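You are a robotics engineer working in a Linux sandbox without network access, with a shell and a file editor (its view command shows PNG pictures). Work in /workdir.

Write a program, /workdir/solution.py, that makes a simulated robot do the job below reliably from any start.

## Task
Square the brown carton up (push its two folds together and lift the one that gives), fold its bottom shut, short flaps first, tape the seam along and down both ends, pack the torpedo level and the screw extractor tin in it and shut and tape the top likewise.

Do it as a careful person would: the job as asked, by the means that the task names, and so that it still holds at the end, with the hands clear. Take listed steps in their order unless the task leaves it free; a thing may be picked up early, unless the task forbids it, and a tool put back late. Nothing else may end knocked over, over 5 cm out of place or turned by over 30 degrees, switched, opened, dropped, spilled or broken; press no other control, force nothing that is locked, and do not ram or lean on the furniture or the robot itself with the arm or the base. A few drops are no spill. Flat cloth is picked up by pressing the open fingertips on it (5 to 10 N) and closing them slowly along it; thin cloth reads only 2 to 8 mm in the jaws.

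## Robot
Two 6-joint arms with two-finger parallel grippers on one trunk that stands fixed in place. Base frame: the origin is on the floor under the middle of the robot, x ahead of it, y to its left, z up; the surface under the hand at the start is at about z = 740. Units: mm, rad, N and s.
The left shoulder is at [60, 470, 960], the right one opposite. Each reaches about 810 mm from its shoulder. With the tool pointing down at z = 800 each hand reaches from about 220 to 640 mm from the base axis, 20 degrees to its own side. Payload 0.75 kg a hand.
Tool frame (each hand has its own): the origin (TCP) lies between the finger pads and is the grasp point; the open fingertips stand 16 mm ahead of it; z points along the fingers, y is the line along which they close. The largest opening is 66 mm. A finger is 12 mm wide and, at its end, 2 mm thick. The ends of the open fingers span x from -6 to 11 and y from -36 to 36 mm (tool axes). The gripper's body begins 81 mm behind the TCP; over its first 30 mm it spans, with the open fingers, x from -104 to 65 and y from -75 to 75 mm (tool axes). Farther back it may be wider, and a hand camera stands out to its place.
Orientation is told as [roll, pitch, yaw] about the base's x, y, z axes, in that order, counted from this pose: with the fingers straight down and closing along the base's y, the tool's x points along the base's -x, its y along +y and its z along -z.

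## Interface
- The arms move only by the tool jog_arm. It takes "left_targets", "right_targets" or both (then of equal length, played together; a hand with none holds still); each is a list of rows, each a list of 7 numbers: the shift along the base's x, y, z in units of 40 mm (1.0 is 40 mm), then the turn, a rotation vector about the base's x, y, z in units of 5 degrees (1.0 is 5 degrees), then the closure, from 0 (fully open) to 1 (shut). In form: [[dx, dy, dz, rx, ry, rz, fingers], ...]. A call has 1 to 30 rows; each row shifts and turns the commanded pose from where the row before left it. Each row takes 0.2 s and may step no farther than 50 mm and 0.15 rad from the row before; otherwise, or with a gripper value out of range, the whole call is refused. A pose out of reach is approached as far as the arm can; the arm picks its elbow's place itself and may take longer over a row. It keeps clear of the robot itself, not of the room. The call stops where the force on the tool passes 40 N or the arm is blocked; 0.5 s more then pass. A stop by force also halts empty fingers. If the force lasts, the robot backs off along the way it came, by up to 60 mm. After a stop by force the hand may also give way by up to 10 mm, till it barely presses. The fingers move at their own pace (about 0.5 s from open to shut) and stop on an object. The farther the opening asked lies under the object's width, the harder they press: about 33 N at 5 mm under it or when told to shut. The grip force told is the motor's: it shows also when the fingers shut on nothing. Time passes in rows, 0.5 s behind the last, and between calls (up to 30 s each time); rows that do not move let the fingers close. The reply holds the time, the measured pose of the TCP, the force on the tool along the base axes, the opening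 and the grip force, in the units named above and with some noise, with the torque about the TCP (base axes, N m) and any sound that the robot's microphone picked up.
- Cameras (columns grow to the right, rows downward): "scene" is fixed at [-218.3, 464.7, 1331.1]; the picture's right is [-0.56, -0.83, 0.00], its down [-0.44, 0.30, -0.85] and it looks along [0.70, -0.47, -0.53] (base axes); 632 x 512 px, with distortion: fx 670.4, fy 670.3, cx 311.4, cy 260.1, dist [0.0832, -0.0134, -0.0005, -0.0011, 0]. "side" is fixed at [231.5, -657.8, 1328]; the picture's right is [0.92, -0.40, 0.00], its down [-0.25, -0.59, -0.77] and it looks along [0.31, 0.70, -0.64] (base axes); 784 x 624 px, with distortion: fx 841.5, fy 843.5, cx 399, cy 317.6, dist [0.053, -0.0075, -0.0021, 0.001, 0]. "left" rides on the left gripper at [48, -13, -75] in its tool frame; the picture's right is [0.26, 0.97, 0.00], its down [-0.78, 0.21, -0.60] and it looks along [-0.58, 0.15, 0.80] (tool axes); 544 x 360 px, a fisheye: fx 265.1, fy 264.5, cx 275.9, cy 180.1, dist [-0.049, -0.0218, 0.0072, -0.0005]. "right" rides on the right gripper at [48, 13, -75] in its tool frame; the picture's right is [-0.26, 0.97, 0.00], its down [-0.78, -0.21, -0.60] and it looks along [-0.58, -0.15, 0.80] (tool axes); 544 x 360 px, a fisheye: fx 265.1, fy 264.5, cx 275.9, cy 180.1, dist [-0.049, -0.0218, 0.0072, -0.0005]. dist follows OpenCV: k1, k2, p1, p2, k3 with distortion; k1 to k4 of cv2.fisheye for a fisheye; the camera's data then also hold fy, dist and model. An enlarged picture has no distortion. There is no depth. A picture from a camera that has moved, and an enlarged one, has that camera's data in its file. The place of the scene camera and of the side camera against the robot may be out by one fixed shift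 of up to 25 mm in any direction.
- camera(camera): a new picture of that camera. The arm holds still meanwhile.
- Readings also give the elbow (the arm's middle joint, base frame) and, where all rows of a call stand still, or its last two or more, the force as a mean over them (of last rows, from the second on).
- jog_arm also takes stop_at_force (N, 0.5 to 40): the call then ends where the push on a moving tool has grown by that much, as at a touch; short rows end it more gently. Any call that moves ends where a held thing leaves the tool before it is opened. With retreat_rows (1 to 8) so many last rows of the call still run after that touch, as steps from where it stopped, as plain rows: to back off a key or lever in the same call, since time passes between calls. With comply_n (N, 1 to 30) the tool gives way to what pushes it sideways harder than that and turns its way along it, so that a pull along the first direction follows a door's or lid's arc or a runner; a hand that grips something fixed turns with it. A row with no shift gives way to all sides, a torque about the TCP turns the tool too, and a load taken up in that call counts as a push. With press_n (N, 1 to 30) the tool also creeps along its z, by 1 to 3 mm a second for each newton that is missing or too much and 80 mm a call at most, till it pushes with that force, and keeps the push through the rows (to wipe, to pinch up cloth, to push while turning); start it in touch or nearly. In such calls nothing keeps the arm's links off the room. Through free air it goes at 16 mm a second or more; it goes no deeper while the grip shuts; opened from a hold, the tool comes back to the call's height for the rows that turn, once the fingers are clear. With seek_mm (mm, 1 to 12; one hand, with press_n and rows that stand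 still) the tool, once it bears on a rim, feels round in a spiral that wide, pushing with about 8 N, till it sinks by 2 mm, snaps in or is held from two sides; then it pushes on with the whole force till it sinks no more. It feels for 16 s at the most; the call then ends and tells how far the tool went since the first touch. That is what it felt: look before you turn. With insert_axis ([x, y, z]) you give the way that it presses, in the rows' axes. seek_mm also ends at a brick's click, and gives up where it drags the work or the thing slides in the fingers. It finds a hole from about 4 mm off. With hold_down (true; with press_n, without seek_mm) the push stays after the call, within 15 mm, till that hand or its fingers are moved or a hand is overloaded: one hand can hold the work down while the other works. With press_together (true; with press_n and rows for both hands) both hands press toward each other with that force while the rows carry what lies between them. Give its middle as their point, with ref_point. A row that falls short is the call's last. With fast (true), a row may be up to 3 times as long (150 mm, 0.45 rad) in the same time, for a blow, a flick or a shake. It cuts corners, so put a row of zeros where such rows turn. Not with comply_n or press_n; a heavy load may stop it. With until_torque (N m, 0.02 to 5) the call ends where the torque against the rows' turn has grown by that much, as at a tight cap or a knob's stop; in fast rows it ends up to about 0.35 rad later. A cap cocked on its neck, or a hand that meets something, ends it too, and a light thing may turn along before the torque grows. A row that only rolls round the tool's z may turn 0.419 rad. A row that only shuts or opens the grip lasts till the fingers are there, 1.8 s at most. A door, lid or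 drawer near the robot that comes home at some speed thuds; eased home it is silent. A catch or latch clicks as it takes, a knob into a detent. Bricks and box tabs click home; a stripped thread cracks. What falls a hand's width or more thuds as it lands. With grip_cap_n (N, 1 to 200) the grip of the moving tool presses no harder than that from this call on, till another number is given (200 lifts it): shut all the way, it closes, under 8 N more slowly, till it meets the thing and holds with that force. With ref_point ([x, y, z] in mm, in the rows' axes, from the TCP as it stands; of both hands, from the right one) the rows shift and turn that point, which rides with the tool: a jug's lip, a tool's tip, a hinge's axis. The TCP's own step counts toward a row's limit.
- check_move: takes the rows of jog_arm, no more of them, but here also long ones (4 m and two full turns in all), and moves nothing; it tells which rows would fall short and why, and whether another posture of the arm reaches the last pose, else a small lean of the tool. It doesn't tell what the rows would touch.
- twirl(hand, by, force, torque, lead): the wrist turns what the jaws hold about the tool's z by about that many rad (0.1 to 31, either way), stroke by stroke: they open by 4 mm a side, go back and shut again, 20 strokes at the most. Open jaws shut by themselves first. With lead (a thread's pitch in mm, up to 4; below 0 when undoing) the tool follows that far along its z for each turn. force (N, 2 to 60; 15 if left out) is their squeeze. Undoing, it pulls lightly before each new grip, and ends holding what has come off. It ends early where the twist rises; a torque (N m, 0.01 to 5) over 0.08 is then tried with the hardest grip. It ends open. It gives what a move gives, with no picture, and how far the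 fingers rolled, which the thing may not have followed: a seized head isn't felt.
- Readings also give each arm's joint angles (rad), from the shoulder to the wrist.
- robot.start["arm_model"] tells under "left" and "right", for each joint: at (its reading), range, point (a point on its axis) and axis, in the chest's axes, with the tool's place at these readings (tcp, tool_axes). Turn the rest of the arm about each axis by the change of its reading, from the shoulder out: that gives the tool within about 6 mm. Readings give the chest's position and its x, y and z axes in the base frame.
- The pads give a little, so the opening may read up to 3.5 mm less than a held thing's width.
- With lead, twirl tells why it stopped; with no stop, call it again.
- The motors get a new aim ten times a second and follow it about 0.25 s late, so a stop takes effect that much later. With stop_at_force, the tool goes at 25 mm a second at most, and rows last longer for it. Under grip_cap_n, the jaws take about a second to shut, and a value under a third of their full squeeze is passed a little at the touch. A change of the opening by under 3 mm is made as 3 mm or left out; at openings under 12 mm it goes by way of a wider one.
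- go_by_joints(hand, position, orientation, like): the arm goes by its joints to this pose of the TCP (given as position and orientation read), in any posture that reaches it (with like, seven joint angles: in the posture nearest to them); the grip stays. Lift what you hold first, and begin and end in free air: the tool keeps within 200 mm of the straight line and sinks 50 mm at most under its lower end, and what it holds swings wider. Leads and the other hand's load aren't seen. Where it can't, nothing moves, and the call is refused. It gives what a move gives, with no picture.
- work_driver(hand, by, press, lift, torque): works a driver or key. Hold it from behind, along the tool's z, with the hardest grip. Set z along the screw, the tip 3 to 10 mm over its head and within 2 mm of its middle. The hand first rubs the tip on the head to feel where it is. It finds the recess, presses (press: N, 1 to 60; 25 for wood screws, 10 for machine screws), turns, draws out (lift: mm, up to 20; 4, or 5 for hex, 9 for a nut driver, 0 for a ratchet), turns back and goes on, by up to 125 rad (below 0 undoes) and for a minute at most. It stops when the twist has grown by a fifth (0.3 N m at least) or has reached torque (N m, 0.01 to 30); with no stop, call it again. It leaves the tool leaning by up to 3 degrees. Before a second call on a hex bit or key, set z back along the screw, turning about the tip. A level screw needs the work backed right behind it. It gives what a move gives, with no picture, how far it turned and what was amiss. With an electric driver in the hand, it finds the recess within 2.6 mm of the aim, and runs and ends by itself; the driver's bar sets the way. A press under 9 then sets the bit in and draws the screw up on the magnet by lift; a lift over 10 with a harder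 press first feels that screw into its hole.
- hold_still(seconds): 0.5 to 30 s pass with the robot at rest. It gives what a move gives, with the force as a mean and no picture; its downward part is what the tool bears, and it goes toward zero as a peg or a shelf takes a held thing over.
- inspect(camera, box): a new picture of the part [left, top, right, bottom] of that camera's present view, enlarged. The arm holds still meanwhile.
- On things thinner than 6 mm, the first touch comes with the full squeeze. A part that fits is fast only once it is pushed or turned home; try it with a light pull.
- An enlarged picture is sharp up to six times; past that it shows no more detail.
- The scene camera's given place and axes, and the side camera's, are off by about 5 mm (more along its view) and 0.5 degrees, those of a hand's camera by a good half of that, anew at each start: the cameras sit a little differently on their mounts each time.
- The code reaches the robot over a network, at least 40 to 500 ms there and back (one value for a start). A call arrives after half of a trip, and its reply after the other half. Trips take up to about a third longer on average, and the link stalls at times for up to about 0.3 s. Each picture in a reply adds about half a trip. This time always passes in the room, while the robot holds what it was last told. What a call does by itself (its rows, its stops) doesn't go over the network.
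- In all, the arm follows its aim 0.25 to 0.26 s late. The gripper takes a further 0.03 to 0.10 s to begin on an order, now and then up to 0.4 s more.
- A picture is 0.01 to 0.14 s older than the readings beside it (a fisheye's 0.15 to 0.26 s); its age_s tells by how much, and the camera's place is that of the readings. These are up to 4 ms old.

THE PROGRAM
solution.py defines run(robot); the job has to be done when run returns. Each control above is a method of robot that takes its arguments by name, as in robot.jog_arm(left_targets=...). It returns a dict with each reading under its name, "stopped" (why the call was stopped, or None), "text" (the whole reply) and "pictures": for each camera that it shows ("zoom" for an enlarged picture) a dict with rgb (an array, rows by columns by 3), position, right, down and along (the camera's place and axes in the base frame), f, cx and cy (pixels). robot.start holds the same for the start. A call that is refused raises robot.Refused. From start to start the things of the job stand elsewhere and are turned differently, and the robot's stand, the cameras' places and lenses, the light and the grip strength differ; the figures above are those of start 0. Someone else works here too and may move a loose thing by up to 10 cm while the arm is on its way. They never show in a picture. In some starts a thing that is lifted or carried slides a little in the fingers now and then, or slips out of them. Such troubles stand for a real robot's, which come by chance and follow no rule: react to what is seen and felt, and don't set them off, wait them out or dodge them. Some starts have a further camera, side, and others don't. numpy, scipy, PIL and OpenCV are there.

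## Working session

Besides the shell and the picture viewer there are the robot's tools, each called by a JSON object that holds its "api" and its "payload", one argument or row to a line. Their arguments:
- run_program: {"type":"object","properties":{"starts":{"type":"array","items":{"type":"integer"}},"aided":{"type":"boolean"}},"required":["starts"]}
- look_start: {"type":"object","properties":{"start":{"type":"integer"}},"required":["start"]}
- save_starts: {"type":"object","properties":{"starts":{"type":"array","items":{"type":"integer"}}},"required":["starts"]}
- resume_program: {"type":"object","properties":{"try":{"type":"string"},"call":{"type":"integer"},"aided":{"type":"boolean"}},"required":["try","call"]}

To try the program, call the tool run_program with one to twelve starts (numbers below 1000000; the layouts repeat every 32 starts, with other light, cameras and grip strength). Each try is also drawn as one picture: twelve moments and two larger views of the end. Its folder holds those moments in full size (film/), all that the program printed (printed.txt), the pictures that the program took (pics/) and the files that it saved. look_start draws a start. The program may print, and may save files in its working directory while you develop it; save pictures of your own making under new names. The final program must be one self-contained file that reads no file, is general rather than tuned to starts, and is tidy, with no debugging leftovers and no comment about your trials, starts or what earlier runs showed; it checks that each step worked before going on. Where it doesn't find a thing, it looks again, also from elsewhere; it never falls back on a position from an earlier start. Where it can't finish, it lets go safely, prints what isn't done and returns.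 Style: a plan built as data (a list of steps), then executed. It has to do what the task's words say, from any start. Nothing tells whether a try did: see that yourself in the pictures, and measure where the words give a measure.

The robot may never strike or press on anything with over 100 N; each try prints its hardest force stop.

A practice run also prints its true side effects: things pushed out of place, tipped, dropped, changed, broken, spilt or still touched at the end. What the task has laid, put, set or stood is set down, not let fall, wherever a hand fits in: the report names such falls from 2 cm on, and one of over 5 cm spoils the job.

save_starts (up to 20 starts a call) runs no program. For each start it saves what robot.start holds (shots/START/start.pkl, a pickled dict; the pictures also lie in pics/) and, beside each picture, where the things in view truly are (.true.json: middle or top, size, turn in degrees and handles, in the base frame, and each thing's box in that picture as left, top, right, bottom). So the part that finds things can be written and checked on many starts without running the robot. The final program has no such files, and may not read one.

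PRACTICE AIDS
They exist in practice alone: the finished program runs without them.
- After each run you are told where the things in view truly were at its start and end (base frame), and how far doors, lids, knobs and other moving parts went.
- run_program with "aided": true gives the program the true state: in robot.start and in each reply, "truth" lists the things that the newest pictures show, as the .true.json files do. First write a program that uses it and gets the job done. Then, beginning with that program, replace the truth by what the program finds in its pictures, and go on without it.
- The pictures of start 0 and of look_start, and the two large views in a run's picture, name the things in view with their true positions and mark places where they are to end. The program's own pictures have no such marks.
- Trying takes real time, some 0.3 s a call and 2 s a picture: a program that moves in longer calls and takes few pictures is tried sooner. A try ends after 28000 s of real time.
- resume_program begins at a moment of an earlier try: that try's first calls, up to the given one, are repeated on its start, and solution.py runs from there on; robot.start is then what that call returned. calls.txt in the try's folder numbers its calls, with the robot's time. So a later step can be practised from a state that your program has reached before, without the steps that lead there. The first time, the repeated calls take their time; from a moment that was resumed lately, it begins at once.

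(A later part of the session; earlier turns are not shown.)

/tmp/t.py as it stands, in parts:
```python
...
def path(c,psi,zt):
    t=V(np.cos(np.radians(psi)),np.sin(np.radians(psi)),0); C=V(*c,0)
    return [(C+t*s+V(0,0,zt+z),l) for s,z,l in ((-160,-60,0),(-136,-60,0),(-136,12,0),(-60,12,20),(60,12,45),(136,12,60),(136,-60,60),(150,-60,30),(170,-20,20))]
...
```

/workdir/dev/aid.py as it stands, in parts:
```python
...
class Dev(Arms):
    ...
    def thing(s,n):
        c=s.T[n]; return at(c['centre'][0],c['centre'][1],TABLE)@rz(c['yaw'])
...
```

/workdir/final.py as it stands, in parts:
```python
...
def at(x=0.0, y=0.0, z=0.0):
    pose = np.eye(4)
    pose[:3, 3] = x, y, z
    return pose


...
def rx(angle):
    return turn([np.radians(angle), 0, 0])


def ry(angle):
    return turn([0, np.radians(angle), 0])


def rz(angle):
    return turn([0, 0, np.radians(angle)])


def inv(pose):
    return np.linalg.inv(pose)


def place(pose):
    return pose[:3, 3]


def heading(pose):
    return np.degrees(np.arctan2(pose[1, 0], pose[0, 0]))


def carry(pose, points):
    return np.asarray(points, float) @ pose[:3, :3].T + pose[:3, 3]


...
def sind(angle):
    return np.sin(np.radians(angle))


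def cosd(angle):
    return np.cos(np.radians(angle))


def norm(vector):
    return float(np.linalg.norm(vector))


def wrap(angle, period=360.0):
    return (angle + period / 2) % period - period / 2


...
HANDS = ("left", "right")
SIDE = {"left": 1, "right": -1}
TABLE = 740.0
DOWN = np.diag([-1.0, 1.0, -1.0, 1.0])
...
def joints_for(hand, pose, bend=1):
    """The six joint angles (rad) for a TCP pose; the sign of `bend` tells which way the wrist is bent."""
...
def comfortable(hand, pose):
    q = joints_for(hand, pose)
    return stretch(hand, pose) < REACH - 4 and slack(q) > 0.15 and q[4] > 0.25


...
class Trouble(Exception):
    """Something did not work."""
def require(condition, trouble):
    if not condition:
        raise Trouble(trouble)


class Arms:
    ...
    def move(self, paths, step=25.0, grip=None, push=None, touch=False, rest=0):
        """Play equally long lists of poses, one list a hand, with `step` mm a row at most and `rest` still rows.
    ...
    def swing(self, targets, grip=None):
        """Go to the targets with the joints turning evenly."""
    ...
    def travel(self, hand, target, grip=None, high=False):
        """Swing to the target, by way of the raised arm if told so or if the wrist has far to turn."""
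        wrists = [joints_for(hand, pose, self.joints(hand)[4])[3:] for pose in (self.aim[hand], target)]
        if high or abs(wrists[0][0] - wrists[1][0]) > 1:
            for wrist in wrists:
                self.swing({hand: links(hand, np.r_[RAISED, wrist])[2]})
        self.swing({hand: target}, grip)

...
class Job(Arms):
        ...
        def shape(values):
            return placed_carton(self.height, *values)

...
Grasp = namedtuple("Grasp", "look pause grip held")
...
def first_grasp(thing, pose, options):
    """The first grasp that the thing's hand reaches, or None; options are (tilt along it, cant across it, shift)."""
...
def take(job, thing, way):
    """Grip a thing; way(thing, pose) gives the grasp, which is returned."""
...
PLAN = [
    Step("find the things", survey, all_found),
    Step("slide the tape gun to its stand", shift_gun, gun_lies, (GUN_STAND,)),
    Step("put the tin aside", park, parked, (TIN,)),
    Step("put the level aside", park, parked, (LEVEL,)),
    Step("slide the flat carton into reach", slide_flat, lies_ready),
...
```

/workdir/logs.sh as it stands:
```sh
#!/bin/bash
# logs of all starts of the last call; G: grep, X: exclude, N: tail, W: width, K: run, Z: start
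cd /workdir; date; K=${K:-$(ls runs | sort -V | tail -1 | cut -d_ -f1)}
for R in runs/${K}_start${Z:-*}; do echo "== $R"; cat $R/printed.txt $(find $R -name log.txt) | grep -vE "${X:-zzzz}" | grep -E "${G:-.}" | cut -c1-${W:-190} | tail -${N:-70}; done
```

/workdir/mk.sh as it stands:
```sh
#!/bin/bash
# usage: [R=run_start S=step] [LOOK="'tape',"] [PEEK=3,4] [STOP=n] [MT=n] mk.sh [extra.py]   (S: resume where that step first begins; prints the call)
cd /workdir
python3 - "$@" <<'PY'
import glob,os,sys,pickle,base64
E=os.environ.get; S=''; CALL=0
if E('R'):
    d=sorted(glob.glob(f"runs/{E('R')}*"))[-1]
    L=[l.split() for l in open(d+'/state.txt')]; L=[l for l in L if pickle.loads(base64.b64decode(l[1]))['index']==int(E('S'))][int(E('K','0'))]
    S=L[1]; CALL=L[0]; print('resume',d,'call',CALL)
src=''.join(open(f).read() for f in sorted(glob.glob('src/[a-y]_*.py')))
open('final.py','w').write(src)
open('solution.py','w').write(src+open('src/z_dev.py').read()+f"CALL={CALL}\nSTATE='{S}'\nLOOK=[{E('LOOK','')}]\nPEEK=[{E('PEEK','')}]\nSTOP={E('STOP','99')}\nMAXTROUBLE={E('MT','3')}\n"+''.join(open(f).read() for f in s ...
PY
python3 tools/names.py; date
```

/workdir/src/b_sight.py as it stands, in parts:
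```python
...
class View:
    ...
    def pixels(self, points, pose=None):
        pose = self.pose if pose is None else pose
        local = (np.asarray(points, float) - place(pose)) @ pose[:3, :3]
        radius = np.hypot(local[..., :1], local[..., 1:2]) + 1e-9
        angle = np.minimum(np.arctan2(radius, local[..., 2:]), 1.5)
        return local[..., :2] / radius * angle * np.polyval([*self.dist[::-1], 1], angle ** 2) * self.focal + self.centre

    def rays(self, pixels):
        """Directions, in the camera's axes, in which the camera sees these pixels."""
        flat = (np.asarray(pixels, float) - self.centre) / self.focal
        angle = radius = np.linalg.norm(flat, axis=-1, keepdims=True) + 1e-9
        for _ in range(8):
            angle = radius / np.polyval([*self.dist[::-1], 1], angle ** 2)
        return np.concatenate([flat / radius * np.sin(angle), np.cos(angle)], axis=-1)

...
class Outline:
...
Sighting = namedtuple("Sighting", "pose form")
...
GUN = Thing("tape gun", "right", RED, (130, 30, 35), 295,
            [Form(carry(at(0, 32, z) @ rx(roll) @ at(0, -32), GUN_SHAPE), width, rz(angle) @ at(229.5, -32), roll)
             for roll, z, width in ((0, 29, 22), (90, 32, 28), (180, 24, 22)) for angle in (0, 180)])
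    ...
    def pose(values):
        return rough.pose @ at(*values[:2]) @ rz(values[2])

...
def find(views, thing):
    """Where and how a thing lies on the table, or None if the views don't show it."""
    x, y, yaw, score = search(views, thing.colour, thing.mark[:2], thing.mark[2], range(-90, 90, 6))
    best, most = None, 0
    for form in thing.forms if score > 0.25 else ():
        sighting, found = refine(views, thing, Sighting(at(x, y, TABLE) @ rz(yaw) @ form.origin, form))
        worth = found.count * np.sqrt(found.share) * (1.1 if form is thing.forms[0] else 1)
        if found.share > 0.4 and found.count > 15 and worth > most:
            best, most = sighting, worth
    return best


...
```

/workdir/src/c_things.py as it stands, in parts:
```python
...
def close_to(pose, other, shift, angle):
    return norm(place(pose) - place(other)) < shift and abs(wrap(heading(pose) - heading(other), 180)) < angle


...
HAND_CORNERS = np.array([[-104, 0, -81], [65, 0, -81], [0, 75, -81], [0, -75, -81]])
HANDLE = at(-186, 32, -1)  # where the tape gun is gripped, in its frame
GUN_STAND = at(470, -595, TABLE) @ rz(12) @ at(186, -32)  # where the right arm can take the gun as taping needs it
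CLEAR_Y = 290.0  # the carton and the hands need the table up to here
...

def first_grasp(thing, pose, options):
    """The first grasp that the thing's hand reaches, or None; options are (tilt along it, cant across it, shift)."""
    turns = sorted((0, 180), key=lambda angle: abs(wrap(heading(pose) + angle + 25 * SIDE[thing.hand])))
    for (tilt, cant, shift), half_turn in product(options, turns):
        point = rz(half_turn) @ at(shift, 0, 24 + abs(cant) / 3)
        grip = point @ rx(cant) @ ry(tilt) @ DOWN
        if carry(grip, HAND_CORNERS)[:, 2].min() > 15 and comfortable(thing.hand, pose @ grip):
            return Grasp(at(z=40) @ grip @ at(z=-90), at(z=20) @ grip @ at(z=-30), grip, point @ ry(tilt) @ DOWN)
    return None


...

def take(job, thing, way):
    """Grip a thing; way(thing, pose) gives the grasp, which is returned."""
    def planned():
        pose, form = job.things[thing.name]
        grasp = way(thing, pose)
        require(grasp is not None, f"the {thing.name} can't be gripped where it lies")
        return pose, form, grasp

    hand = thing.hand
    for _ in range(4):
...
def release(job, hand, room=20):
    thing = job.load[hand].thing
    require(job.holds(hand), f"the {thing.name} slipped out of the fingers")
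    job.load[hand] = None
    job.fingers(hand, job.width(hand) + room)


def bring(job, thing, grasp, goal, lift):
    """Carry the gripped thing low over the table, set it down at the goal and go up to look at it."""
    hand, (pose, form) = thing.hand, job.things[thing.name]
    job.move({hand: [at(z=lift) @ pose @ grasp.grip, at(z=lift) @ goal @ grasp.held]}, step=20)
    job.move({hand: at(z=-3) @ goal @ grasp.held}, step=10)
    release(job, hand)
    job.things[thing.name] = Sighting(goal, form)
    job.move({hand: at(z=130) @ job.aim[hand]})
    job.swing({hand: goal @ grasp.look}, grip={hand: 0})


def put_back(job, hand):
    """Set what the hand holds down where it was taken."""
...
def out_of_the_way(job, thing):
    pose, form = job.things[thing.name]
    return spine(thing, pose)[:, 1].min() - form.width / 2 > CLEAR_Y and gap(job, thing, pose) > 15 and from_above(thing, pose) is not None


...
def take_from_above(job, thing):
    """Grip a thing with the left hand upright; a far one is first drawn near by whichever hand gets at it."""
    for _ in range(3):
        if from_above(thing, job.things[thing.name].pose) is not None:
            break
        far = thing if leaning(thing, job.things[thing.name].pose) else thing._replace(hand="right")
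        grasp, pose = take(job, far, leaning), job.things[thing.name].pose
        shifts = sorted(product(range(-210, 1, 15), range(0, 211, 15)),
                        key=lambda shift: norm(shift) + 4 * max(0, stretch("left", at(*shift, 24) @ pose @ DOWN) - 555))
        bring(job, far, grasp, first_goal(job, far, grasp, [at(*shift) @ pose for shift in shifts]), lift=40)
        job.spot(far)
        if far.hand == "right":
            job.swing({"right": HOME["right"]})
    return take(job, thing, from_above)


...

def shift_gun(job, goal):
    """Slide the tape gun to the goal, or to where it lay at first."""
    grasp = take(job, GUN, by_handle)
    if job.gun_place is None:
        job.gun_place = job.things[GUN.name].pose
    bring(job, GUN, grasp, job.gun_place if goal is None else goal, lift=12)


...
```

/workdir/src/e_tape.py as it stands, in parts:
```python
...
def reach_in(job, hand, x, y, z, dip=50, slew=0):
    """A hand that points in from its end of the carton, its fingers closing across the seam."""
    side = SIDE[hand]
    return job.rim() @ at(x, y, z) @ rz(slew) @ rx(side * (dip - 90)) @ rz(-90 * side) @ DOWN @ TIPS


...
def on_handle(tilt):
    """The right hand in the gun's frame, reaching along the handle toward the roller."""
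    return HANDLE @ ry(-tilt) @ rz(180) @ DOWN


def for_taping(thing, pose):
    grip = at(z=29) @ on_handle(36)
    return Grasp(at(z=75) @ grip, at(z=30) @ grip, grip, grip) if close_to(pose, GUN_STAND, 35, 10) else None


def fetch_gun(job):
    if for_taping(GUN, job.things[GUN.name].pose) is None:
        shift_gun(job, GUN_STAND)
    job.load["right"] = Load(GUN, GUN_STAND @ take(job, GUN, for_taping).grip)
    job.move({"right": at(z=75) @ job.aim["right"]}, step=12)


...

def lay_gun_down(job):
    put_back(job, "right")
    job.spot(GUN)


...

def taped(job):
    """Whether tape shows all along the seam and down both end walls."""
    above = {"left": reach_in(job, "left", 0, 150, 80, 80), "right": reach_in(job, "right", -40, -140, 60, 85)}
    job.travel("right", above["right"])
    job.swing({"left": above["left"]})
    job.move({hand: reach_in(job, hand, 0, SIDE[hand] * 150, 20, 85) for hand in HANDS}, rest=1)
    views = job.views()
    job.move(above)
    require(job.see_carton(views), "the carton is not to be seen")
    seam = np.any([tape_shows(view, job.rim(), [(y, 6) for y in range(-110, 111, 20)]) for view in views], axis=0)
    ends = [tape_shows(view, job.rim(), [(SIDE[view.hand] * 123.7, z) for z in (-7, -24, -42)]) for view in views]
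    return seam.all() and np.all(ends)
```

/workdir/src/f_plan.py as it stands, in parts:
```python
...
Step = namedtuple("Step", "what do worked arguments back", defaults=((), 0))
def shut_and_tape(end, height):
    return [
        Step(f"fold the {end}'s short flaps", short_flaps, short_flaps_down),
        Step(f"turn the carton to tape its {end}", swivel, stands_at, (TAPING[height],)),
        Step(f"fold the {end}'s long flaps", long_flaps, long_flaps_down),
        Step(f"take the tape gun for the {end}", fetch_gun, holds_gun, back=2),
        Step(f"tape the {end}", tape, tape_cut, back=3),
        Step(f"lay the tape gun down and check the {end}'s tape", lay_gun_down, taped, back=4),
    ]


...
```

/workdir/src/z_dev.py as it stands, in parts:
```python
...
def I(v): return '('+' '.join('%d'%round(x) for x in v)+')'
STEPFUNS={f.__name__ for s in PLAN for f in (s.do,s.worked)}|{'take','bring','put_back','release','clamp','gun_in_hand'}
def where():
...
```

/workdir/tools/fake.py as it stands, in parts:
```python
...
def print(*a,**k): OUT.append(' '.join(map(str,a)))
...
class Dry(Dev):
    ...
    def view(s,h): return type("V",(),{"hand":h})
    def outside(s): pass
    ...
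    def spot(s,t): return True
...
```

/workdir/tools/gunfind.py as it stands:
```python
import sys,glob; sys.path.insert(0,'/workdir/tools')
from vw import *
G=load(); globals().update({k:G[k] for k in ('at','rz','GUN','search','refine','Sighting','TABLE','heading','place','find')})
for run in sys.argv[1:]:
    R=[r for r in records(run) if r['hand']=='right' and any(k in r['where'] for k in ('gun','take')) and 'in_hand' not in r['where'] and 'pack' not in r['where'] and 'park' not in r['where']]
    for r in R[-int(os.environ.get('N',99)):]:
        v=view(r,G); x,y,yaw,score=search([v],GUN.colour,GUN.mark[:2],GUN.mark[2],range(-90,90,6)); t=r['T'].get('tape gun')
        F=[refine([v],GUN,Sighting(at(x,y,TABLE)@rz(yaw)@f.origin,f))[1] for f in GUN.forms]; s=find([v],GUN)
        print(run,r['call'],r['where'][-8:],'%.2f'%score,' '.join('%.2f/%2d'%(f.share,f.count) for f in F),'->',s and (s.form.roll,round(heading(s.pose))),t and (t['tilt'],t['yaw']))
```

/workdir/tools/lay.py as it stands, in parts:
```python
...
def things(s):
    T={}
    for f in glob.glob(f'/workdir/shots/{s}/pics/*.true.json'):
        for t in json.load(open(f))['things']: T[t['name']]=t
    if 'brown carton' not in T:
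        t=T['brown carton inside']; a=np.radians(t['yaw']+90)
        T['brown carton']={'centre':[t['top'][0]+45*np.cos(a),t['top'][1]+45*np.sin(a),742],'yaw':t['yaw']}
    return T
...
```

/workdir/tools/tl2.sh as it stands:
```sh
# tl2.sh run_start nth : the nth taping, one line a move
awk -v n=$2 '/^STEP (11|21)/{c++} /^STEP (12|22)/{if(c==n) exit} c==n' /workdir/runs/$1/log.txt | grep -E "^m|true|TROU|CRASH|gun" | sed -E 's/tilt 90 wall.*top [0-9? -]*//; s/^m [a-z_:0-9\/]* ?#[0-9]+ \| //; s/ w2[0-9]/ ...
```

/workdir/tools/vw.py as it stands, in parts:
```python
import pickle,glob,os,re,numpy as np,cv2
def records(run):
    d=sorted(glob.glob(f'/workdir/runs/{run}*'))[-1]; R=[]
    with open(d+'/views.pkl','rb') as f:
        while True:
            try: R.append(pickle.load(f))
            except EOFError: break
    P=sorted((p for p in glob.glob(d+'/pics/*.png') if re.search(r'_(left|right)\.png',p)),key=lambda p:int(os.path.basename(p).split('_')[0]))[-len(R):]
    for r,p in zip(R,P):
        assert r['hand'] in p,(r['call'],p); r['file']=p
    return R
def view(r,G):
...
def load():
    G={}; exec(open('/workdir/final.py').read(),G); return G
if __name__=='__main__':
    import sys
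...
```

```bash
cd /workdir && python3 - <<'E'
import sys; sys.path.insert(0,'tools'); from sub import sub
sub('b_sight.py','''    def rays(self, pixels):''','''    def covers(self, point):
        pixel = self.pixels(point)
        return (0 < pixel).all() and (pixel < self.rgb.shape[1::-1]).all() and norm((pixel - self.centre) / self.focal) < 0.97

    def rays(self, pixels):''')
sub('b_sight.py','''        if found.share > 0.4 and found.count > 15 and worth > most:''','''        whole = any(view.covers(carry(sighting.pose, form.shape).mean(axis=(0, 1))) for view in views)
        if whole and found.share > 0.4 and found.count > thing.length / 9 and worth > most:''')
E
./mk.sh; python3 tools/gunfind.py 077_start27 077_start3 079_start10 2>&1 | sed -E 's/( [01]\.[0-9]+\/ ?[0-9]+)+//' | awk '{$1="";$3="";$4=""; printf "%s;",$0}'; echo
cat > /tmp/x.py <<'E'
def gst(job,tag=''):
    job.outside('scene'); g=job.T.get('tape gun')
    if not g: job.outside(); g=job.T.get('tape gun')
    print('  GUN',tag,g and (g['centre'],g['tilt'],g['yaw'],g['handles'][0]))
def by_butt(thing,pose):
    g=first_grasp(thing,pose@at(-229.5,32,2),[(0,0,s) for s in (-25,)]+[(0,0,25)])
    o=at(-229.5,32,2)
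    best=None
    for h in (0,180):
        grip=at(-255,32,26)@rz(h)@DOWN
        q=joints_for('right',pose@grip)
        if best is None or abs(q[5])<best[0]: best=(abs(q[5]),grip)
    grip=best[1]
    return Grasp(at(50,0,170)@grip,at(z=50)@grip,grip,grip)
def test(job):
    job.things[GUN.name]=Sighting(at(450,-560,740)@at(186,-32),GUN.forms[0])
    job.travel('right',at(380,-560,1040)@ry(20)@DOWN,grip={'right':0})
    job.spot(GUN); gst(job)
    g=take(job,GUN,by_butt); gst(job,'taken')
    for z in (60,60,60,60,50):
        job.move({'right':at(-15,30,z)@job.aim['right']},step=15); gst(job,z)
    raise Halt
PLAN[10]=PLAN[10]._replace(do=test)
E
R=077_start27 S=10 K=1 ./mk.sh /tmp/x.py
```

```text
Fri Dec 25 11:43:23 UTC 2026
 24   -> (0, 4) (0, 5.0); 28   -> (0, 4) (0, 5.0); 36   -> (0, 11) (0, 12.0); 170   -> (0, 12) (0, 12.0); 172   -> (0, 12) (0, 12.0); 256   -> None (176, 95.0); 259   -> (180, 92) (176, 95.0); 282   -> None (176, 95.0); 285   -> (180, 92) (176, 95.0); 287   -> None (176, 95.0); 290   -> (180, 92) (176, 95.0); 292   -> None (176, 95.0); 294   -> None (176, 95.0); 296   -> None (176, 95.0); 298   -> (180, 92) (176, 95.0); 331   -> None (176, 95.0); 333   -> (180, 92) (176, 95.0); 335   -> None (176, 95.0); 337   -> None (176, 95.0); 361   -> None (176, 95.0); 363   -> (180, 92) (176, 95.0); 365   -> None (176, 95.0); 367   -> (180, 92) (176, 95.0); 24   -> (0, -17) (0, -16.0); 26   -> (0, -17) (0, -16.0); 34   -> (0, 12) (0, 13.0); 172   -> (0, 13) (0, 13.0); 174   -> (0, 13) (0, 13.0); 236   -> None (90, 14.0); 239   -> None (90, 14.0); 241   -> None None; 243   -> (90, 14) (90, 14.0); 245   -> (90, 13) (90, 14.0); 247   -> None None; 279   -> (90, 12) (90, 14.0); 282   -> None (90, 14.0); 284   -> None None; 286   -> (90, 14) (90, 14.0); 288   ->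 (90, 13) (90, 14.0); 290   -> None None; 292   -> (90, 12) (90, 14.0); 295   -> None (90, 14.0); 297   -> None None; 299   -> (90, 14) (90, 14.0); 301   -> (90, 13) (90, 14.0); 303   -> None None; 305   -> (90, 12) (90, 14.0); 308   -> (90, -21) (90, 14.0); 310   -> None None; 312   -> (90, 13) (90, 14.0); 314   -> (90, 13) (90, 14.0); 316   -> None None; 318   -> (90, 12) (90, 14.0); 321   -> None (90, 14.0); 323   -> None None; 325   -> (90, 14) (90, 14.0); 327   -> (90, 14) (90, 14.0); 329   -> None None; 351   -> (90, 12) (90, 14.0); 354   -> (90, 13) (90, 14.0); 356   -> (90, 13) (90, 14.0); 359   -> None (90, 14.0); 361   -> (90, -36) None; 363   -> (90, 14) (90, 14.0); 365   -> (90, 13) (90, 14.0); 367   -> None None; 369   -> (90, 12) (90, 14.0); 372   -> (90, -21) (90, 14.0); 374   -> None None; 376   -> (90, 13) (90, 14.0); 378   -> (90, 13) (90, 14.0); 380   -> None None; 382   -> (90, 12) (90, 14.0); 385   -> None (90, 14.0); 387   -> None None; 389   -> (90, 14) (90, 14.0); 391   -> (90, 13) (90, 14.0); 393   -> None None; 24   -> (0, 5) (0, 5.0); 27   -> (0, 4) (0, 5.0); 35   -> (0, 11) (0, 11.0); 161   -> (0, 11) (0, 11.0); 164   -> (0, 11) (0, 11.0); 225   -> (0, 12) (0, 12.0); 362   -> (0, 12) (0, 12.0); 364   -> (0, 12) (0, 12.0); 425   -> (0, 12) (0, 12.0); 436   -> (0, 12) (0, 12.0); 439   -> (0, 11) (0, 12.0); 447   -> (0, 5) (0, 5.0);
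resume runs/077_start27 call 253
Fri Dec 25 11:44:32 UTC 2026
```

{"api": "resume_program", "payload": {
  "try": "077_start27",
  "call": 253,
  "aided": true
}}

```text
start 27: the program ran to its end; ended at 440 s after 21 calls; force stops 0; side effects: pa carton back bottom is still touched; pa carton front bottom is still touched; pa gun is still touched; picture: runs/080_start27/film.png
truly, at the start (base frame, mm): brown carton middle [420.0, -65.0, 742.0], turned -90.0 degrees; torpedo level middle [617.0, 55.0, 759.0], turned 100.0 degrees; brown carton inside top [375.0, -65.0, 828.0], turned -90.0 degrees; screw extractor tin middle [599.0, 206.0, 755.0], turned 18.0 degrees; brown carton left bottom flap middle [330.0, -30.0, 749.0], turned to 0.0 degrees (shut 90.0, open 0.0); brown carton front bottom flap middle [326.0, -65.0, 742.0], turned to 0.0 degrees (shut 90.0, open 0.0); brown carton left wall middle [420.0, -30.0, 749.0], turned to 2.0 degrees (shut 90.0, open 0.0); brown carton back bottom flap middle [326.0, -235.0, 752.0], turned to 0.0 degrees (shut 90.0, open 0.0); brown carton right bottom flap middle [330.0, -270.0, 745.0], turned to -0.0 degrees (shut 90.0, open 0.0); brown carton back wall middle [420.0, -235.0, 752.0], turned to 178.0 degrees (shut 90.0, open 0.0); brown carton left top flap middle [510.0, -30.0, 749.0], turned to 0.0 degrees (shut 90.0, open 0.0); brown carton right wall middle [420.0, -270.0, 745.0], turned to 2.0 degrees (shut 90.0, open 0.0); brown carton front top flap middle [514.0, -65.0, 742.0], turned to 0.0 degrees (shut 90.0, open 0.0); brown carton back top flap middle [514.0, -235.0, 752.0], turned to 0.0 degrees (shut 90.0, open 0.0); brown carton right top flap middle [510.0, -270.0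, 745.0], turned to -0.0 degrees (shut 90.0, open 0.0)
truly, at the end (base frame, mm): brown carton middle [349.0, -180.0, 876.0], turned -25.0 degrees; torpedo level middle [338.0, 337.0, 759.0], turned -180.0 degrees; brown carton inside top [385.0, -101.0, 921.0], turned -25.0 degrees; screw extractor tin middle [540.0, 340.0, 755.0], turned 1.0 degrees; brown carton left bottom flap middle [313.0, -66.0, 923.0], turned to 90.0 degrees (shut 90.0, open 0.0); brown carton left wall middle [274.0, -48.0, 876.0], turned to 91.2 degrees (shut 90.0, open 0.0); brown carton back bottom flap middle [401.0, -60.0, 927.0], turned to 90.3 degrees (shut 90.0, open 0.0); brown carton front bottom flap middle [367.0, -141.0, 927.0], turned to 90.3 degrees (shut 90.0, open 0.0); brown carton back wall middle [419.0, -21.0, 876.0], turned to 88.8 degrees (shut 90.0, open 0.0); red tape gun middle [352.0, -502.0, 929.0], turned 18.0 degrees; brown carton right bottom flap middle [455.0, -135.0, 923.0], turned to 90.1 degrees (shut 90.0, open 0.0); brown carton left top flap middle [274.0, -48.0, 786.0], turned to 0.0 degrees (shut 90.0, open 0.0); brown carton back top flap middle [418.0, -22.0, 783.0], turned to 2.2 degrees (shut 90.0, open 0.0); brown carton front top flap middle [349.0, -180.0, 783.0], turned to -0.2 degrees (shut 90.0, open 0.0); brown carton right wall middle [494.0, -152.0, 876.0], turned to 91.2 degrees (shut 90.0, open 0.0); brown carton right top flap middle [494.0, -152.0, 787.0], turned to -0.0 degrees (shut 90.0, open 0.0)
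truly, parts that move: brown carton left bottom flap turns from 90 (shut) to 0 (open) degrees: 0 at the start, 0 to 90 on the way, 90 at the end; brown carton front bottom flap turns from 90 (shut) to 0 (open) degrees: 0 at the start, 0 to 90.3 on the way, 90.3 at the end; brown carton left wall turns from 90 (shut) to 0 (open) degrees: 2 at the start, 2 to 91.2 on the way, 91.2 at the end; brown carton back bottom flap turns from 90 (shut) to 0 (open) degrees: 0 at the start, 0 to 90.3 on the way, 90.3 at the end; brown carton right bottom flap turns from 90 (shut) to 0 (open) degrees: -0 at the start, -0 to 90.3 on the way, 90.1 at the end; brown carton back wall turns from 90 (shut) to 0 (open) degrees: 178 at the start, 88.8 to 178 on the way, 88.8 at the end; brown carton left top flap turns from 90 (shut) to 0 (open) degrees: 0 at the start, 0 to 0 on the way, 0 at the end; brown carton right wall turns from 90 (shut) to 0 (open) degrees: 2 at the start, 2 to 91.2 on the way, 91.2 at the end
```

```bash
cd /workdir && X='^   true' W=200 ./logs.sh
```

```text
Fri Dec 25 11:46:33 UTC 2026
== runs/080_start27
STEP 10 take the tape gun for the bottom t=415/0
m  #254 | r(343 -564 1010) e(-37 -4 -30)(-3 -3 -2) F(14 -3 2) w66
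  find e gun (645 -607) 22 w22 ['0.87/109', '0.39/40', '0.31/41', '0.23/27', '0.37/41', '0.34/41'] err (-5 -1) -0.5 tilt 0
  GUN  ([502.0, -610.0, 769.0], 0, 23.0, [422.0, -663.0, 769.0])
m take:11 #257 | r(439 -658 935) e(-4 -4 -1) F(-12 6 -1) w66
  find e gun (649 -608) 22 w22 ['0.77/62', '0.97/31', '0.27/24', '0.53/17', '0.25/29', '1.00/32'] err (-3 -4) -1.0 tilt 0
m take:16 #259 | r(399 -668 817) e(-1 4 1) F(3 -1 6) w66
m take:17 #260 | r(400 -672 816) e(0 1 0) F(-10 6 3) w66
  again e gun (-1 -1 0) 0.72/69 err (-4 -5) -1.0 tilt 0
m take:21 #262 | r(399 -673 767) e(-1 0 1) F(2 -2 5) w52
m take:24 #263 | r(399 -673 766) e(-1 0 -2) F(-5 2 5) w22
  GUN taken ([502.0, -610.0, 769.0], 0, 22.0, [422.0, -662.0, 769.0])
m  #265 | r(385 -643 822) e(1 0 -4) F(11 -6 -10) w22
  GUN 60 ([487.0, -580.0, 799.0], 13, 23.0, [410.0, -631.0, 820.0])
m  #267 | r(373 -615 882) e(3 -2 1) F(12 -7 -7) w22
  GUN 60 ([469.0, -555.0, 831.0], 27, 23.0, [399.0, -603.0, 874.0])
m  #269 | r(357 -585 943) e(-1 0 0) F(1 -1 -12) w22
  GUN 60 ([437.0, -533.0, 862.0], 44, 23.0, [382.0, -575.0, 926.0])
m  #271 | r(344 -555 1004) e(3 0 2) F(1 -1 -12) w22
  GUN 60 ([388.0, -520.0, 889.0], 70, 22.0, [366.0, -547.0, 977.0])
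m  #273 | r(330 -527 1053) e(1 -2 -1) F(1 -1 -12) w22
  GUN 50 ([352.0, -502.0, 929.0], 83, 18.0, [348.0, -521.0, 1022.0])
HALT
END t=439/34 troubles 0
```

```bash
cd /workdir && python3 - <<'E'
import sys,re; sys.path.insert(0,'tools'); from sub import sub
sub('b_sight.py','found.count > thing.length / 9','found.count > max(15, thing.length / 9)')
s=open('src/c_things.py').read()
a=s.index('def first_grasp'); b=s.index('def take(')
s=s[:a]+'''def first_grasp(thing, pose, options, turns=None, middle=at(z=24)):
    """The first grasp that the thing's hand reaches, or None; options are (tilt along it, cant across it, shift)."""
    turns = turns or sorted((0, 180), key=lambda angle: abs(wrap(heading(pose) + angle + 25 * SIDE[thing.hand])))
    for (tilt, cant, shift), half_turn in product(options, turns):
        point = middle @ at(shift, 0, abs(cant) / 3) @ rz(half_turn)
        grip = point @ rx(cant) @ ry(tilt) @ DOWN
        if carry(grip, HAND_CORNERS)[:, 2].min() > 15 and comfortable(thing.hand, pose @ grip):
            return Grasp(at(z=40) @ grip @ at(z=-90), at(z=20) @ grip @ at(z=-30), grip, point @ ry(tilt) @ DOWN)
    return None


def slants(shifts):
    return sorted(product(range(-45, 46, 5), range(-28, 29, 7), shifts), key=lambda option: np.abs(option) @ [1, 4, 0.7])


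def from_above(thing, seen):
    return first_grasp(thing, seen.pose, [(0, 0, 0)])


def leaning(thing, seen):
    return first_grasp(thing, seen.pose, slants(np.linspace(-1, 1, 5) * (thing.length / 2 - 28)))


def by_handle(thing, seen):
    """An upturned gun is taken by its butt, so that it hangs when it is lifted."""
    shifts = [-BUTT] if seen.form.roll == 180 else np.linspace(0, -BUTT, 4)
    grasp = first_grasp(thing, seen.pose, slants(shifts), (0, 180), HANDLE @ at(z=28))
    return grasp and grasp._replace(look=at(*place(HANDLE) - place(grasp.grip) + [0, 0, 180]) @ grasp.grip)


'''+s[b:]
open('src/c_things.py','w').write(s)
sub('c_things.py','''        pose, form = job.things[thing.name]
        grasp = way(thing, pose)
        require(grasp is not None, f"the {thing.name} can't be gripped where it lies")
        return pose, form, grasp
''','''        grasp = way(thing, job.things[thing.name])
        require(grasp is not None, f"the {thing.name} can't be gripped where it lies")
        return *job.things[thing.name], grasp
''')
sub('c_things.py','way(thing, pose) gives','way(thing, sighting) gives')
sub('c_things.py','''    job.move({hand: at(z=130) @ job.aim[hand]})
    job.swing({hand: goal @ grasp.look}, grip={hand: 0})
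''','''    job.move({hand: [job.aim[hand] @ at(z=-40), at(z=90) @ job.aim[hand] @ at(z=-40)]})
    job.swing({hand: goal @ grasp.look}, grip={hand: 0})
''')
sub('c_things.py','''def bring(job, thing, grasp, goal, lift):
    """Carry the gripped thing low over the table, set it down at the goal and go up to look at it."""
    hand, (pose, form) = thing.hand, job.things[thing.name]
    job.move({hand: [at(z=lift) @ pose @ grasp.grip, at(z=lift) @ goal @ grasp.held]}, step=20)
    job.move({hand: at(z=-3) @ goal @ grasp.held}, step=10)
    release(job, hand)
''','''def bring(job, thing, grasp, goal, lift):
    """Carry the gripped thing low over the table and set it down at the goal."""
    job.move({thing.hand: [at(z=lift) @ job.things[thing.name].pose @ grasp.grip, at(z=lift) @ goal @ grasp.held]}, step=20)
    set_down(job, thing, grasp, goal)


def set_down(job, thing, grasp, goal):
    """Set the gripped thing down at the goal and go up to look at it."""
    hand, form = thing.hand, job.things[thing.name].form
    job.move({hand: at(z=-3) @ goal @ grasp.held}, step=10)
    release(job, hand, room=26)
''')
sub('c_things.py','and from_above(thing, pose) is not None','and from_above(thing, job.things[thing.name]) is not None')
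sub('c_things.py','if from_above(thing, job.things[thing.name].pose) is not None','if from_above(thing, job.things[thing.name]) is not None')
sub('c_things.py','leaning(thing, job.things[thing.name].pose)','leaning(thing, job.things[thing.name])')
s=open('src/c_things.py').read()
a=s.index('def shift_gun')
s=s[:a]+'''def tip_gun_over(job, grasp):
    """Lean the gripped gun, which stands on its edge, over till it settles on its side plate."""
    axis = at(*place(grasp.held))
    bring(job, GUN, grasp._replace(held=at(z=16) @ axis @ rx(-48) @ inv(axis) @ grasp.held), GUN_STAND, lift=10)


def turn_gun_over(job, grasp):
    """Let the upturned gun hang from the fingers, stand it on its roller and lay it down to the other side."""
    upright = rz(180 + 180 * (grasp.grip[1, 1] < 0)) @ DOWN
    arc = [HANGING @ at(-258 * cosd(angle), 32, 28 * cosd(angle) + 262 * sind(angle)) @ upright for angle in range(90, -1, -10)]
    job.move({"right": at(z=100) @ job.aim["right"]}, step=15)
    job.move({"right": at(*place(arc[0]) - place(job.aim["right"]) + [0, 0, 35]) @ job.aim["right"]}, step=15)
    job.swing({"right": at(z=35) @ arc[0]})
    job.move({"right": arc}, step=12)
    set_down(job, GUN, Grasp(HANDLE @ at(z=180) @ DOWN, None, None, inv(HANGING) @ arc[-1]), HANGING)


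def shift_gun(job, goal):
    """Slide the tape gun to the goal, or to where it lay at first; one that has fallen over is first set right."""
    for _ in range(4):
        grasp = take(job, GUN, by_handle)
        pose, form = job.things[GUN.name]
        if form.roll == 0:
            job.gun_place = pose if job.gun_place is None else job.gun_place
            bring(job, GUN, grasp, job.gun_place if goal is None else goal, lift=12)
            return
        (tip_gun_over if form.roll == 90 else turn_gun_over)(job, grasp)
        job.spot(GUN)
    raise Trouble("the tape gun won't lie on its side plate")


def gun_lies(job, goal):
    job.spot(GUN)
    pose, form = job.things[GUN.name]
    return form.roll == 0 and close_to(pose, job.gun_place if goal is None else goal, 25, 7)
'''
open('src/c_things.py','w').write(s)
sub('c_things.py','''GUN_STAND = ''','''BUTT = 69.0  # from there to where it is gripped to let it hang
HANGING = at(520, -490, TABLE) @ rz(35)  # where the right arm can lay the hanging gun down
GUN_STAND = ''')
sub('e_tape.py','''def for_taping(thing, pose):
    grip = at(z=29) @ on_handle(36)
    return Grasp(at(z=75) @ grip, at(z=30) @ grip, grip, grip) if close_to(pose, GUN_STAND, 35, 10) else None
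''','''def for_taping(thing, seen):
    grip = at(z=29) @ on_handle(36)
    ready = seen.form.roll == 0 and close_to(seen.pose, GUN_STAND, 35, 10)
    return Grasp(at(z=75) @ grip, at(z=30) @ grip, grip, grip) if ready else None
''')
sub('e_tape.py','for_taping(GUN, job.things[GUN.name].pose)','for_taping(GUN, job.things[GUN.name])')
sub('e_tape.py','''def lay_gun_down(job):
    put_back(job, "right")
    job.spot(GUN)
''','''def lay_gun_down(job, goal):
    if job.load["right"]:
        put_back(job, "right")
    else:
        shift_gun(job, goal)
''')
sub('e_tape.py','''def taped(job):
    """Whether tape shows all along the seam and down both end walls."""
    above = {"left": reach_in(job, "left", 0, 150, 80, 80), "right": reach_in(job, "right", -40, -140, 60, 85)}
    job.travel("right", above["right"])
    job.swing({"left": above["left"]})
    job.move({hand: reach_in(job, hand, 0, SIDE[hand] * 150, 20, 85) for hand in HANDS}, rest=1)
    views = job.views()
    job.move(above)
''','''def over_ends(job):
    return {"left": reach_in(job, "left", 0, 150, 80, 80), "right": reach_in(job, "right", -40, -140, 60, 85)}


def look_down_ends(job):
    for hand, pose in over_ends(job).items():
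        job.travel(hand, pose, grip={hand: 0})
    job.move({hand: reach_in(job, hand, 0, SIDE[hand] * 150, 20, 85) for hand in HANDS}, rest=1)


def taped(job):
    """Whether tape shows all along the seam and down both end walls."""
    views = job.views()
    job.move(over_ends(job))
''')
sub('f_plan.py','''        Step(f"lay the tape gun down and check the {end}'s tape", lay_gun_down, taped, back=4),
''','''        Step(f"lay the tape gun down after the {end}", lay_gun_down, gun_lies, (GUN_STAND,)),
        Step(f"look the {end}'s tape over", look_down_ends, taped, back=5),
''')
sub('z_dev.py',"'clamp','gun_in_hand'}","'clamp','gun_in_hand','set_down','tip_gun_over','turn_gun_over'}")
E
sed -i 's/(11|21)/(11|22)/; s/(12|22)/(12|23)/' tools/tl2.sh
./mk.sh;  python3 tools/fake.py 1,5,10,23 x | cut -c1-170; python3 tools/fake.py smoke
cat > /tmp/x.py <<'E'
def gst(job,tag=''):
    job.outside('scene'); g=job.T.get('tape gun')
    if not g: job.outside(); g=job.T.get('tape gun')
    print('  GUN',tag,g and (g['centre'],g['tilt'],g['yaw'],g['handles'][0]))
def test(job):
    job.things[GUN.name]=Sighting(GUN_STAND,GUN.forms[0])
    job.travel('right',at(380,-560,1040)@ry(20)@DOWN,grip={'right':0})
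    job.spot(GUN); gst(job)
    if job.things[GUN.name].form.roll==0:
        g=take(job,GUN,lambda t,s: by_handle(t,Sighting(s.pose,GUN.forms[4]))); turn_gun_over(job,g); gst(job,'flipped'); job.spot(GUN)
    shift_gun(job,GUN_STAND); gst(job,'end'); print(gun_lies(job,GUN_STAND))
    raise Halt
PLAN[10]=PLAN[10]._replace(do=test)
E
R=077_start27 S=10 K=1 ./mk.sh /tmp/x.py
```

```text
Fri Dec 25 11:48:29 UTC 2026
       1 long_flaps:30 WARN {'right beyond': 7}
       5 long_flaps:30 WARN {'right beyond': 7}
       10 long_flaps:30 WARN {'right beyond': 7}
       23 long_flaps:30 WARN {'right beyond': 7}
STEP 2 put the tin aside t=42/2
CHECK FAILED
CHECK FAILED
STEP 20 fold the top's long flaps t=470/9
STEP 21 take the tape gun for the top t=497/9
STEP 22 tape the top t=514/10
STEP 23 lay the tape gun down after the top t=586/10
STEP 24 look the top's tape over t=609/11
CHECK FAILED
STEP 25 put the tape gun back in its place t=632/11
STEP 26 bring the hands clear t=650/11
resume runs/077_start27 call 253
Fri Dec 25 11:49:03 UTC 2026
```

{"api": "resume_program", "payload": {
  "try": "077_start27",
  "call": 253,
  "aided": true
}}

```text
start 27: the program ran to its end; ended at 634 s after 136 calls; force stops 0; side effects: pa gun on the floor; pa carton back bottom is still touched; pa carton front bottom is still touched; picture: runs/081_start27/film.png
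truly, at the start (base frame, mm): brown carton middle [420.0, -65.0, 742.0], turned -90.0 degrees; torpedo level middle [617.0, 55.0, 759.0], turned 100.0 degrees; brown carton inside top [375.0, -65.0, 828.0], turned -90.0 degrees; screw extractor tin middle [599.0, 206.0, 755.0], turned 18.0 degrees; brown carton left bottom flap middle [330.0, -30.0, 749.0], turned to 0.0 degrees (shut 90.0, open 0.0); brown carton front bottom flap middle [326.0, -65.0, 742.0], turned to 0.0 degrees (shut 90.0, open 0.0); brown carton left wall middle [420.0, -30.0, 749.0], turned to 2.0 degrees (shut 90.0, open 0.0); brown carton back bottom flap middle [326.0, -235.0, 752.0], turned to 0.0 degrees (shut 90.0, open 0.0); brown carton right bottom flap middle [330.0, -270.0, 745.0], turned to -0.0 degrees (shut 90.0, open 0.0); brown carton back wall middle [420.0, -235.0, 752.0], turned to 178.0 degrees (shut 90.0, open 0.0); brown carton left top flap middle [510.0, -30.0, 749.0], turned to 0.0 degrees (shut 90.0, open 0.0); brown carton right wall middle [420.0, -270.0, 745.0], turned to 2.0 degrees (shut 90.0, open 0.0); brown carton front top flap middle [514.0, -65.0, 742.0], turned to 0.0 degrees (shut 90.0, open 0.0); brown carton back top flap middle [514.0, -235.0, 752.0], turned to 0.0 degrees (shut 90.0, open 0.0); brown carton right top flap middle [510.0, -270.0, 745.0], turned to -0.0 degrees (shut 90.0, open 0.0)
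truly, at the end (base frame, mm): brown carton middle [332.0, -179.0, 876.0], turned -29.0 degrees; torpedo level middle [338.0, 337.0, 759.0], turned -180.0 degrees; brown carton inside top [374.0, -103.0, 921.0], turned -29.0 degrees; screw extractor tin middle [540.0, 340.0, 755.0], turned 1.0 degrees; brown carton left bottom flap middle [303.0, -64.0, 923.0], turned to 90.0 degrees (shut 90.0, open 0.0); brown carton left wall middle [265.0, -44.0, 876.0], turned to 91.2 degrees (shut 90.0, open 0.0); brown carton back bottom flap middle [391.0, -63.0, 927.0], turned to 90.3 degrees (shut 90.0, open 0.0); brown carton front bottom flap middle [353.0, -141.0, 927.0], turned to 90.3 degrees (shut 90.0, open 0.0); brown carton back wall middle [412.0, -25.0, 876.0], turned to 88.8 degrees (shut 90.0, open 0.0); brown carton right bottom flap middle [440.0, -141.0, 923.0], turned to 90.1 degrees (shut 90.0, open 0.0); brown carton left top flap middle [265.0, -44.0, 786.0], turned to -0.0 degrees (shut 90.0, open 0.0); brown carton back top flap middle [411.0, -27.0, 783.0], turned to 2.5 degrees (shut 90.0, open 0.0); brown carton front top flap middle [331.0, -181.0, 783.0], turned to -2.5 degrees (shut 90.0, open 0.0); brown carton right wall middle [479.0, -161.0, 876.0], turned to 91.2 degrees (shut 90.0, open 0.0); brown carton right top flap middle [479.0, -161.0, 786.0], turned to 0.0 degrees (shut 90.0, open 0.0)
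truly, parts that move: brown carton left bottom flap turns from 90 (shut) to 0 (open) degrees: 0 at the start, 0 to 90 on the way, 90 at the end; brown carton front bottom flap turns from 90 (shut) to 0 (open) degrees: 0 at the start, 0 to 90.3 on the way, 90.3 at the end; brown carton left wall turns from 90 (shut) to 0 (open) degrees: 2 at the start, 2 to 91.3 on the way, 91.2 at the end; brown carton back bottom flap turns from 90 (shut) to 0 (open) degrees: 0 at the start, 0 to 90.3 on the way, 90.3 at the end; brown carton right bottom flap turns from 90 (shut) to 0 (open) degrees: -0 at the start, -0 to 90.2 on the way, 90.1 at the end; brown carton back wall turns from 90 (shut) to 0 (open) degrees: 178 at the start, 88.7 to 178 on the way, 88.8 at the end; brown carton left top flap turns from 90 (shut) to 0 (open) degrees: 0 at the start, 0 to 0 on the way, -0 at the end; brown carton right wall turns from 90 (shut) to 0 (open) degrees: 2 at the start, 2 to 91.3 on the way, 91.2 at the end
```

```bash
cd /workdir && X='^   true' W=200 ./logs.sh
```

```text
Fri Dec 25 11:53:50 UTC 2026
== runs/081_start27
m let_go:19 #321 | l(383 331 1053) e(3 1 13) F(13 -7 4) w66
m let_go:19 #322 | r(377 -330 1039) e(-3 0 -1) F(12 8 5) w66
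STEP 8 turn the carton to tape its bottom t=535/135
m swivel:2/stands_at:1 #323 | l(268 -42 1026) e(-1 1 -5) F(-3 8 -2) w66 | r(514 -144 1027) e(3 -2 -4) F(-22 -13 -10) w66
  see swivel:2/stands_at:1 (369 -92 62 -2 86 91 87 84) share 0.72 [0.72 0.71] n 111
m swivel:5 #326 | l(268 -37 939) e(-4 1 2) F(0 -4 5) w66 | r(465 -143 937) e(-3 2 0) F(0 -1 3) w66
m swivel:6/clamp:1 #327 | l(281 -47 937) e(-3 -2 0) F(-8 20 -2) w66 | r(458 -141 933) e(2 -3 -4) F(24 14 4) w66
m swivel:6/clamp:2 #328 | l(281 -47 937) e(-2 -2 0) F(-17 19 0) w66 | r(457 -141 933) e(1 -3 -4) F(17 -3 -2) w66
m swivel:9 #329 | l(287 -54 937) e(-2 -2 -3) F(-18 23 -2) w66 | r(461 -149 933) e(1 -3 -7) F(32 9 2) w66
m swivel:9 #330 | l(291 -62 937) e(-3 -3 -3) F(-20 29 -4) w66 | r(465 -158 933) e(0 -3 -7) F(33 8 2) w66
m swivel:9 #331 | l(297 -69 937) e(-4 -3 -3) F(-20 29 -3) w66 | r(469 -167 933) e(0 -3 -7) F(30 5 0) w66
m swivel:11 #332 | l(297 -69 937) e(-4 -3 0) F(-14 5 9) w66 | r(469 -167 933) e(0 -3 -4) F(36 6 5) w66
m swivel:12 #333 | l(294 -60 932) e(4 0 -5) F(8 -21 2) w66 | r(480 -169 938) e(0 1 1) F(-22 -13 -5) w66
m swivel:13 #334 | l(283 -63 1010) e(-1 -4 7) F(-10 26 -9) w66 | r(497 -162 995) e(3 1 -8) F(0 -2 -8) w66
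m stands_at:1 #335 | l(276 -53 1023) e(-1 0 -8) F(9 -26 7) w66 | r(507 -168 1029) e(0 -2 -2) F(25 13 7) w66
  see stands_at:1 (381 -111 60 -3 89 93 86 84) share 0.81 [0.82 0.78] n 127
STEP 9 fold the bottom's long flaps t=555/156
m long_flaps:13 #338 | l(228 26 1052) e(0 2 7) F(4 -17 4) w66 | r(462 -296 1071) e(2 -2 7)(1 4 1) F(16 4 0) w66
  see long_flaps:13 (381 -111 61 -3 90 94 88 80) share 0.76 [0.73 0.79] n 147
m long_flaps:15 #341 | l(311 -71 1035) e(0 1 -1) F(-6 20 -5) w66
m long_flaps:16 #342 | l(316 -75 949) e(-2 1 1) F(0 -5 9) w66
m long_flaps:17 #343 | l(316 -74 948) e(-2 1 0) F(2 -9 31) w66
  see long_flaps_down:1 (383 -113 61 -3 90 90 91 91) share 0.82 [0.83 0.81] n 135
STEP 10 take the tape gun for the bottom t=567/168
m  #346 | r(377 -558 1046) e(-3 2 6)(0 3 2) F(16 -3 5) w66
  find e gun None ['0.01/1', '0.15/8', '0.00/0', '0.19/6', '0.02/1', '0.02/1'] found False in view False
m  #348 | r(339 -539 1043) e(-1 1 3) F(14 -3 5) w66
  find e gun None ['0.03/2', '0.09/4', '0.10/10', '0.08/4', '0.06/4', '0.03/1'] found False in view False
m  #350 | r(360 -404 1042) e(0 -4 2) F(-9 -2 -3) w66
  find e gun None ['0.27/12', '0.01/1', '0.14/6', '0.01/1', '0.03/2', '0.01/1'] found False in view False
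m  #352 | r(422 -638 1035) e(2 2 -5) F(-16 7 -8) w66
  find e gun None ['0.34/22', '0.01/1', '0.39/26', '0.19/11', '0.03/2', '0.09/11'] found False in view False
m  #354 | r(300 -661 1043) e(0 -1 3) F(13 -7 4) w66
  find e gun None ['0.14/10', '0.01/1', '0.09/3', '0.01/1', '0.03/1', '0.00/0'] found False in view False
m  #356 | r(329 -299 1038) e(-1 1 -2) F(-11 -6 -5) w66
  find e gun None ['0.00/0', '0.09/5', '0.00/0', '0.14/7', '0.09/7', '0.02/1'] found False in view False
TROUBLE the tape gun is nowhere to be seen
Trouble in the step 'take the tape gun for the bottom': the tape gun is nowhere to be seen
m let_go:10 #359 | l(298 -64 976) e(-1 1 -10) F(3 -10 -4) w66 | r(339 -297 1081) e(0 2 0) F(-12 -6 -8) w66
m let_go:14 #360 | l(299 -68 1023) e(1 -4 3) F(0 2 -7) w66
m let_go:19 #361 | l(381 332 1054) e(1 2 14) F(13 -6 4) w66
m let_go:19 #362 | r(376 -330 1042) e(-4 0 2) F(13 7 5) w66
STEP 8 turn the carton to tape its bottom t=596/200
m swivel:2/stands_at:1 #363 | l(273 -51 1026) e(-2 1 -5) F(-6 23 -7) w66 | r(507 -164 1024) e(2 -1 -7) F(-18 -10 -6) w66
  see swivel:2/stands_at:1 (374 -104 59 -3 88 88 88 87) share 0.70 [0.6  0.84] n 116
m stands_at:1 #366 | l(267 -41 1022) e(0 -1 -9) F(6 -24 5) w66 | r(494 -159 1032) e(1 0 1) F(-21 -12 -7) w66
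  see stands_at:1 (374 -105 60 -2 88 90 92 84) share 0.80 [0.8  0.81] n 133
STEP 9 fold the bottom's long flaps t=602/207
m long_flaps:13 #369 | l(222 30 1053) e(1 0 7)(1 3 0) F(3 -16 4) w66 | r(459 -287 1061) e(5 0 -4) F(20 5 3) w66
  see long_flaps:13 (374 -105 61 -3 90 93 89 79) share 0.75 [0.73 0.78] n 153
m long_flaps:15 #372 | l(304 -62 1036) e(0 4 0) F(-5 19 -6) w66
m long_flaps:16 #373 | l(310 -72 949) e(-1 -2 1) F(0 -4 6) w66
m long_flaps:17 #374 | l(310 -72 948) e(-1 -2 0) F(2 -19 34) w66
  see long_flaps_down:1 (376 -107 60 -3 91 91 91 86) share 0.80 [0.84 0.78] n 140
STEP 10 take the tape gun for the bottom t=614/219
m  #377 | r(373 -561 1049) e(-7 -1 9)(0 2 2) F(14 -3 4) w66
  find e gun None ['0.03/1', '0.13/7', '0.05/6', '0.23/7', '0.02/1', '0.02/1'] found False in view False
m  #379 | r(340 -539 1040) e(0 1 0) F(14 -4 4) w66
  find e gun None ['0.12/5', '0.01/1', '0.11/4', '0.05/6', '0.02/1', '0.00/0'] found False in view False
m  #381 | r(361 -401 1043) e(1 -1 3) F(-13 -3 -6) w66
  find e gun None ['0.28/14', '0.01/1', '0.07/3', '0.01/1', '0.01/1', '0.00/0'] found False in view False
m  #383 | r(421 -642 1037) e(1 -2 -3) F(-18 7 -6) w66
  find e gun None ['0.28/18', '0.01/1', '0.31/23', '0.01/1', '0.03/2', '0.01/1'] found False in view False
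m  #385 | r(297 -658 1038) e(-3 2 -2) F(12 -7 4) w66
  find e gun None ['0.16/12', '0.01/1', '0.14/5', '0.00/0', '0.00/0', '0.00/0'] found False in view False
m  #387 | r(334 -298 1045) e(4 2 5) F(-12 -7 -7) w66
  find e gun None ['0.06/4', '0.14/8', '0.03/3', '0.06/4', '0.06/6', '0.01/1'] found False in view False
TROUBLE the tape gun is nowhere to be seen
HALT
END t=634/244 troubles 4
```

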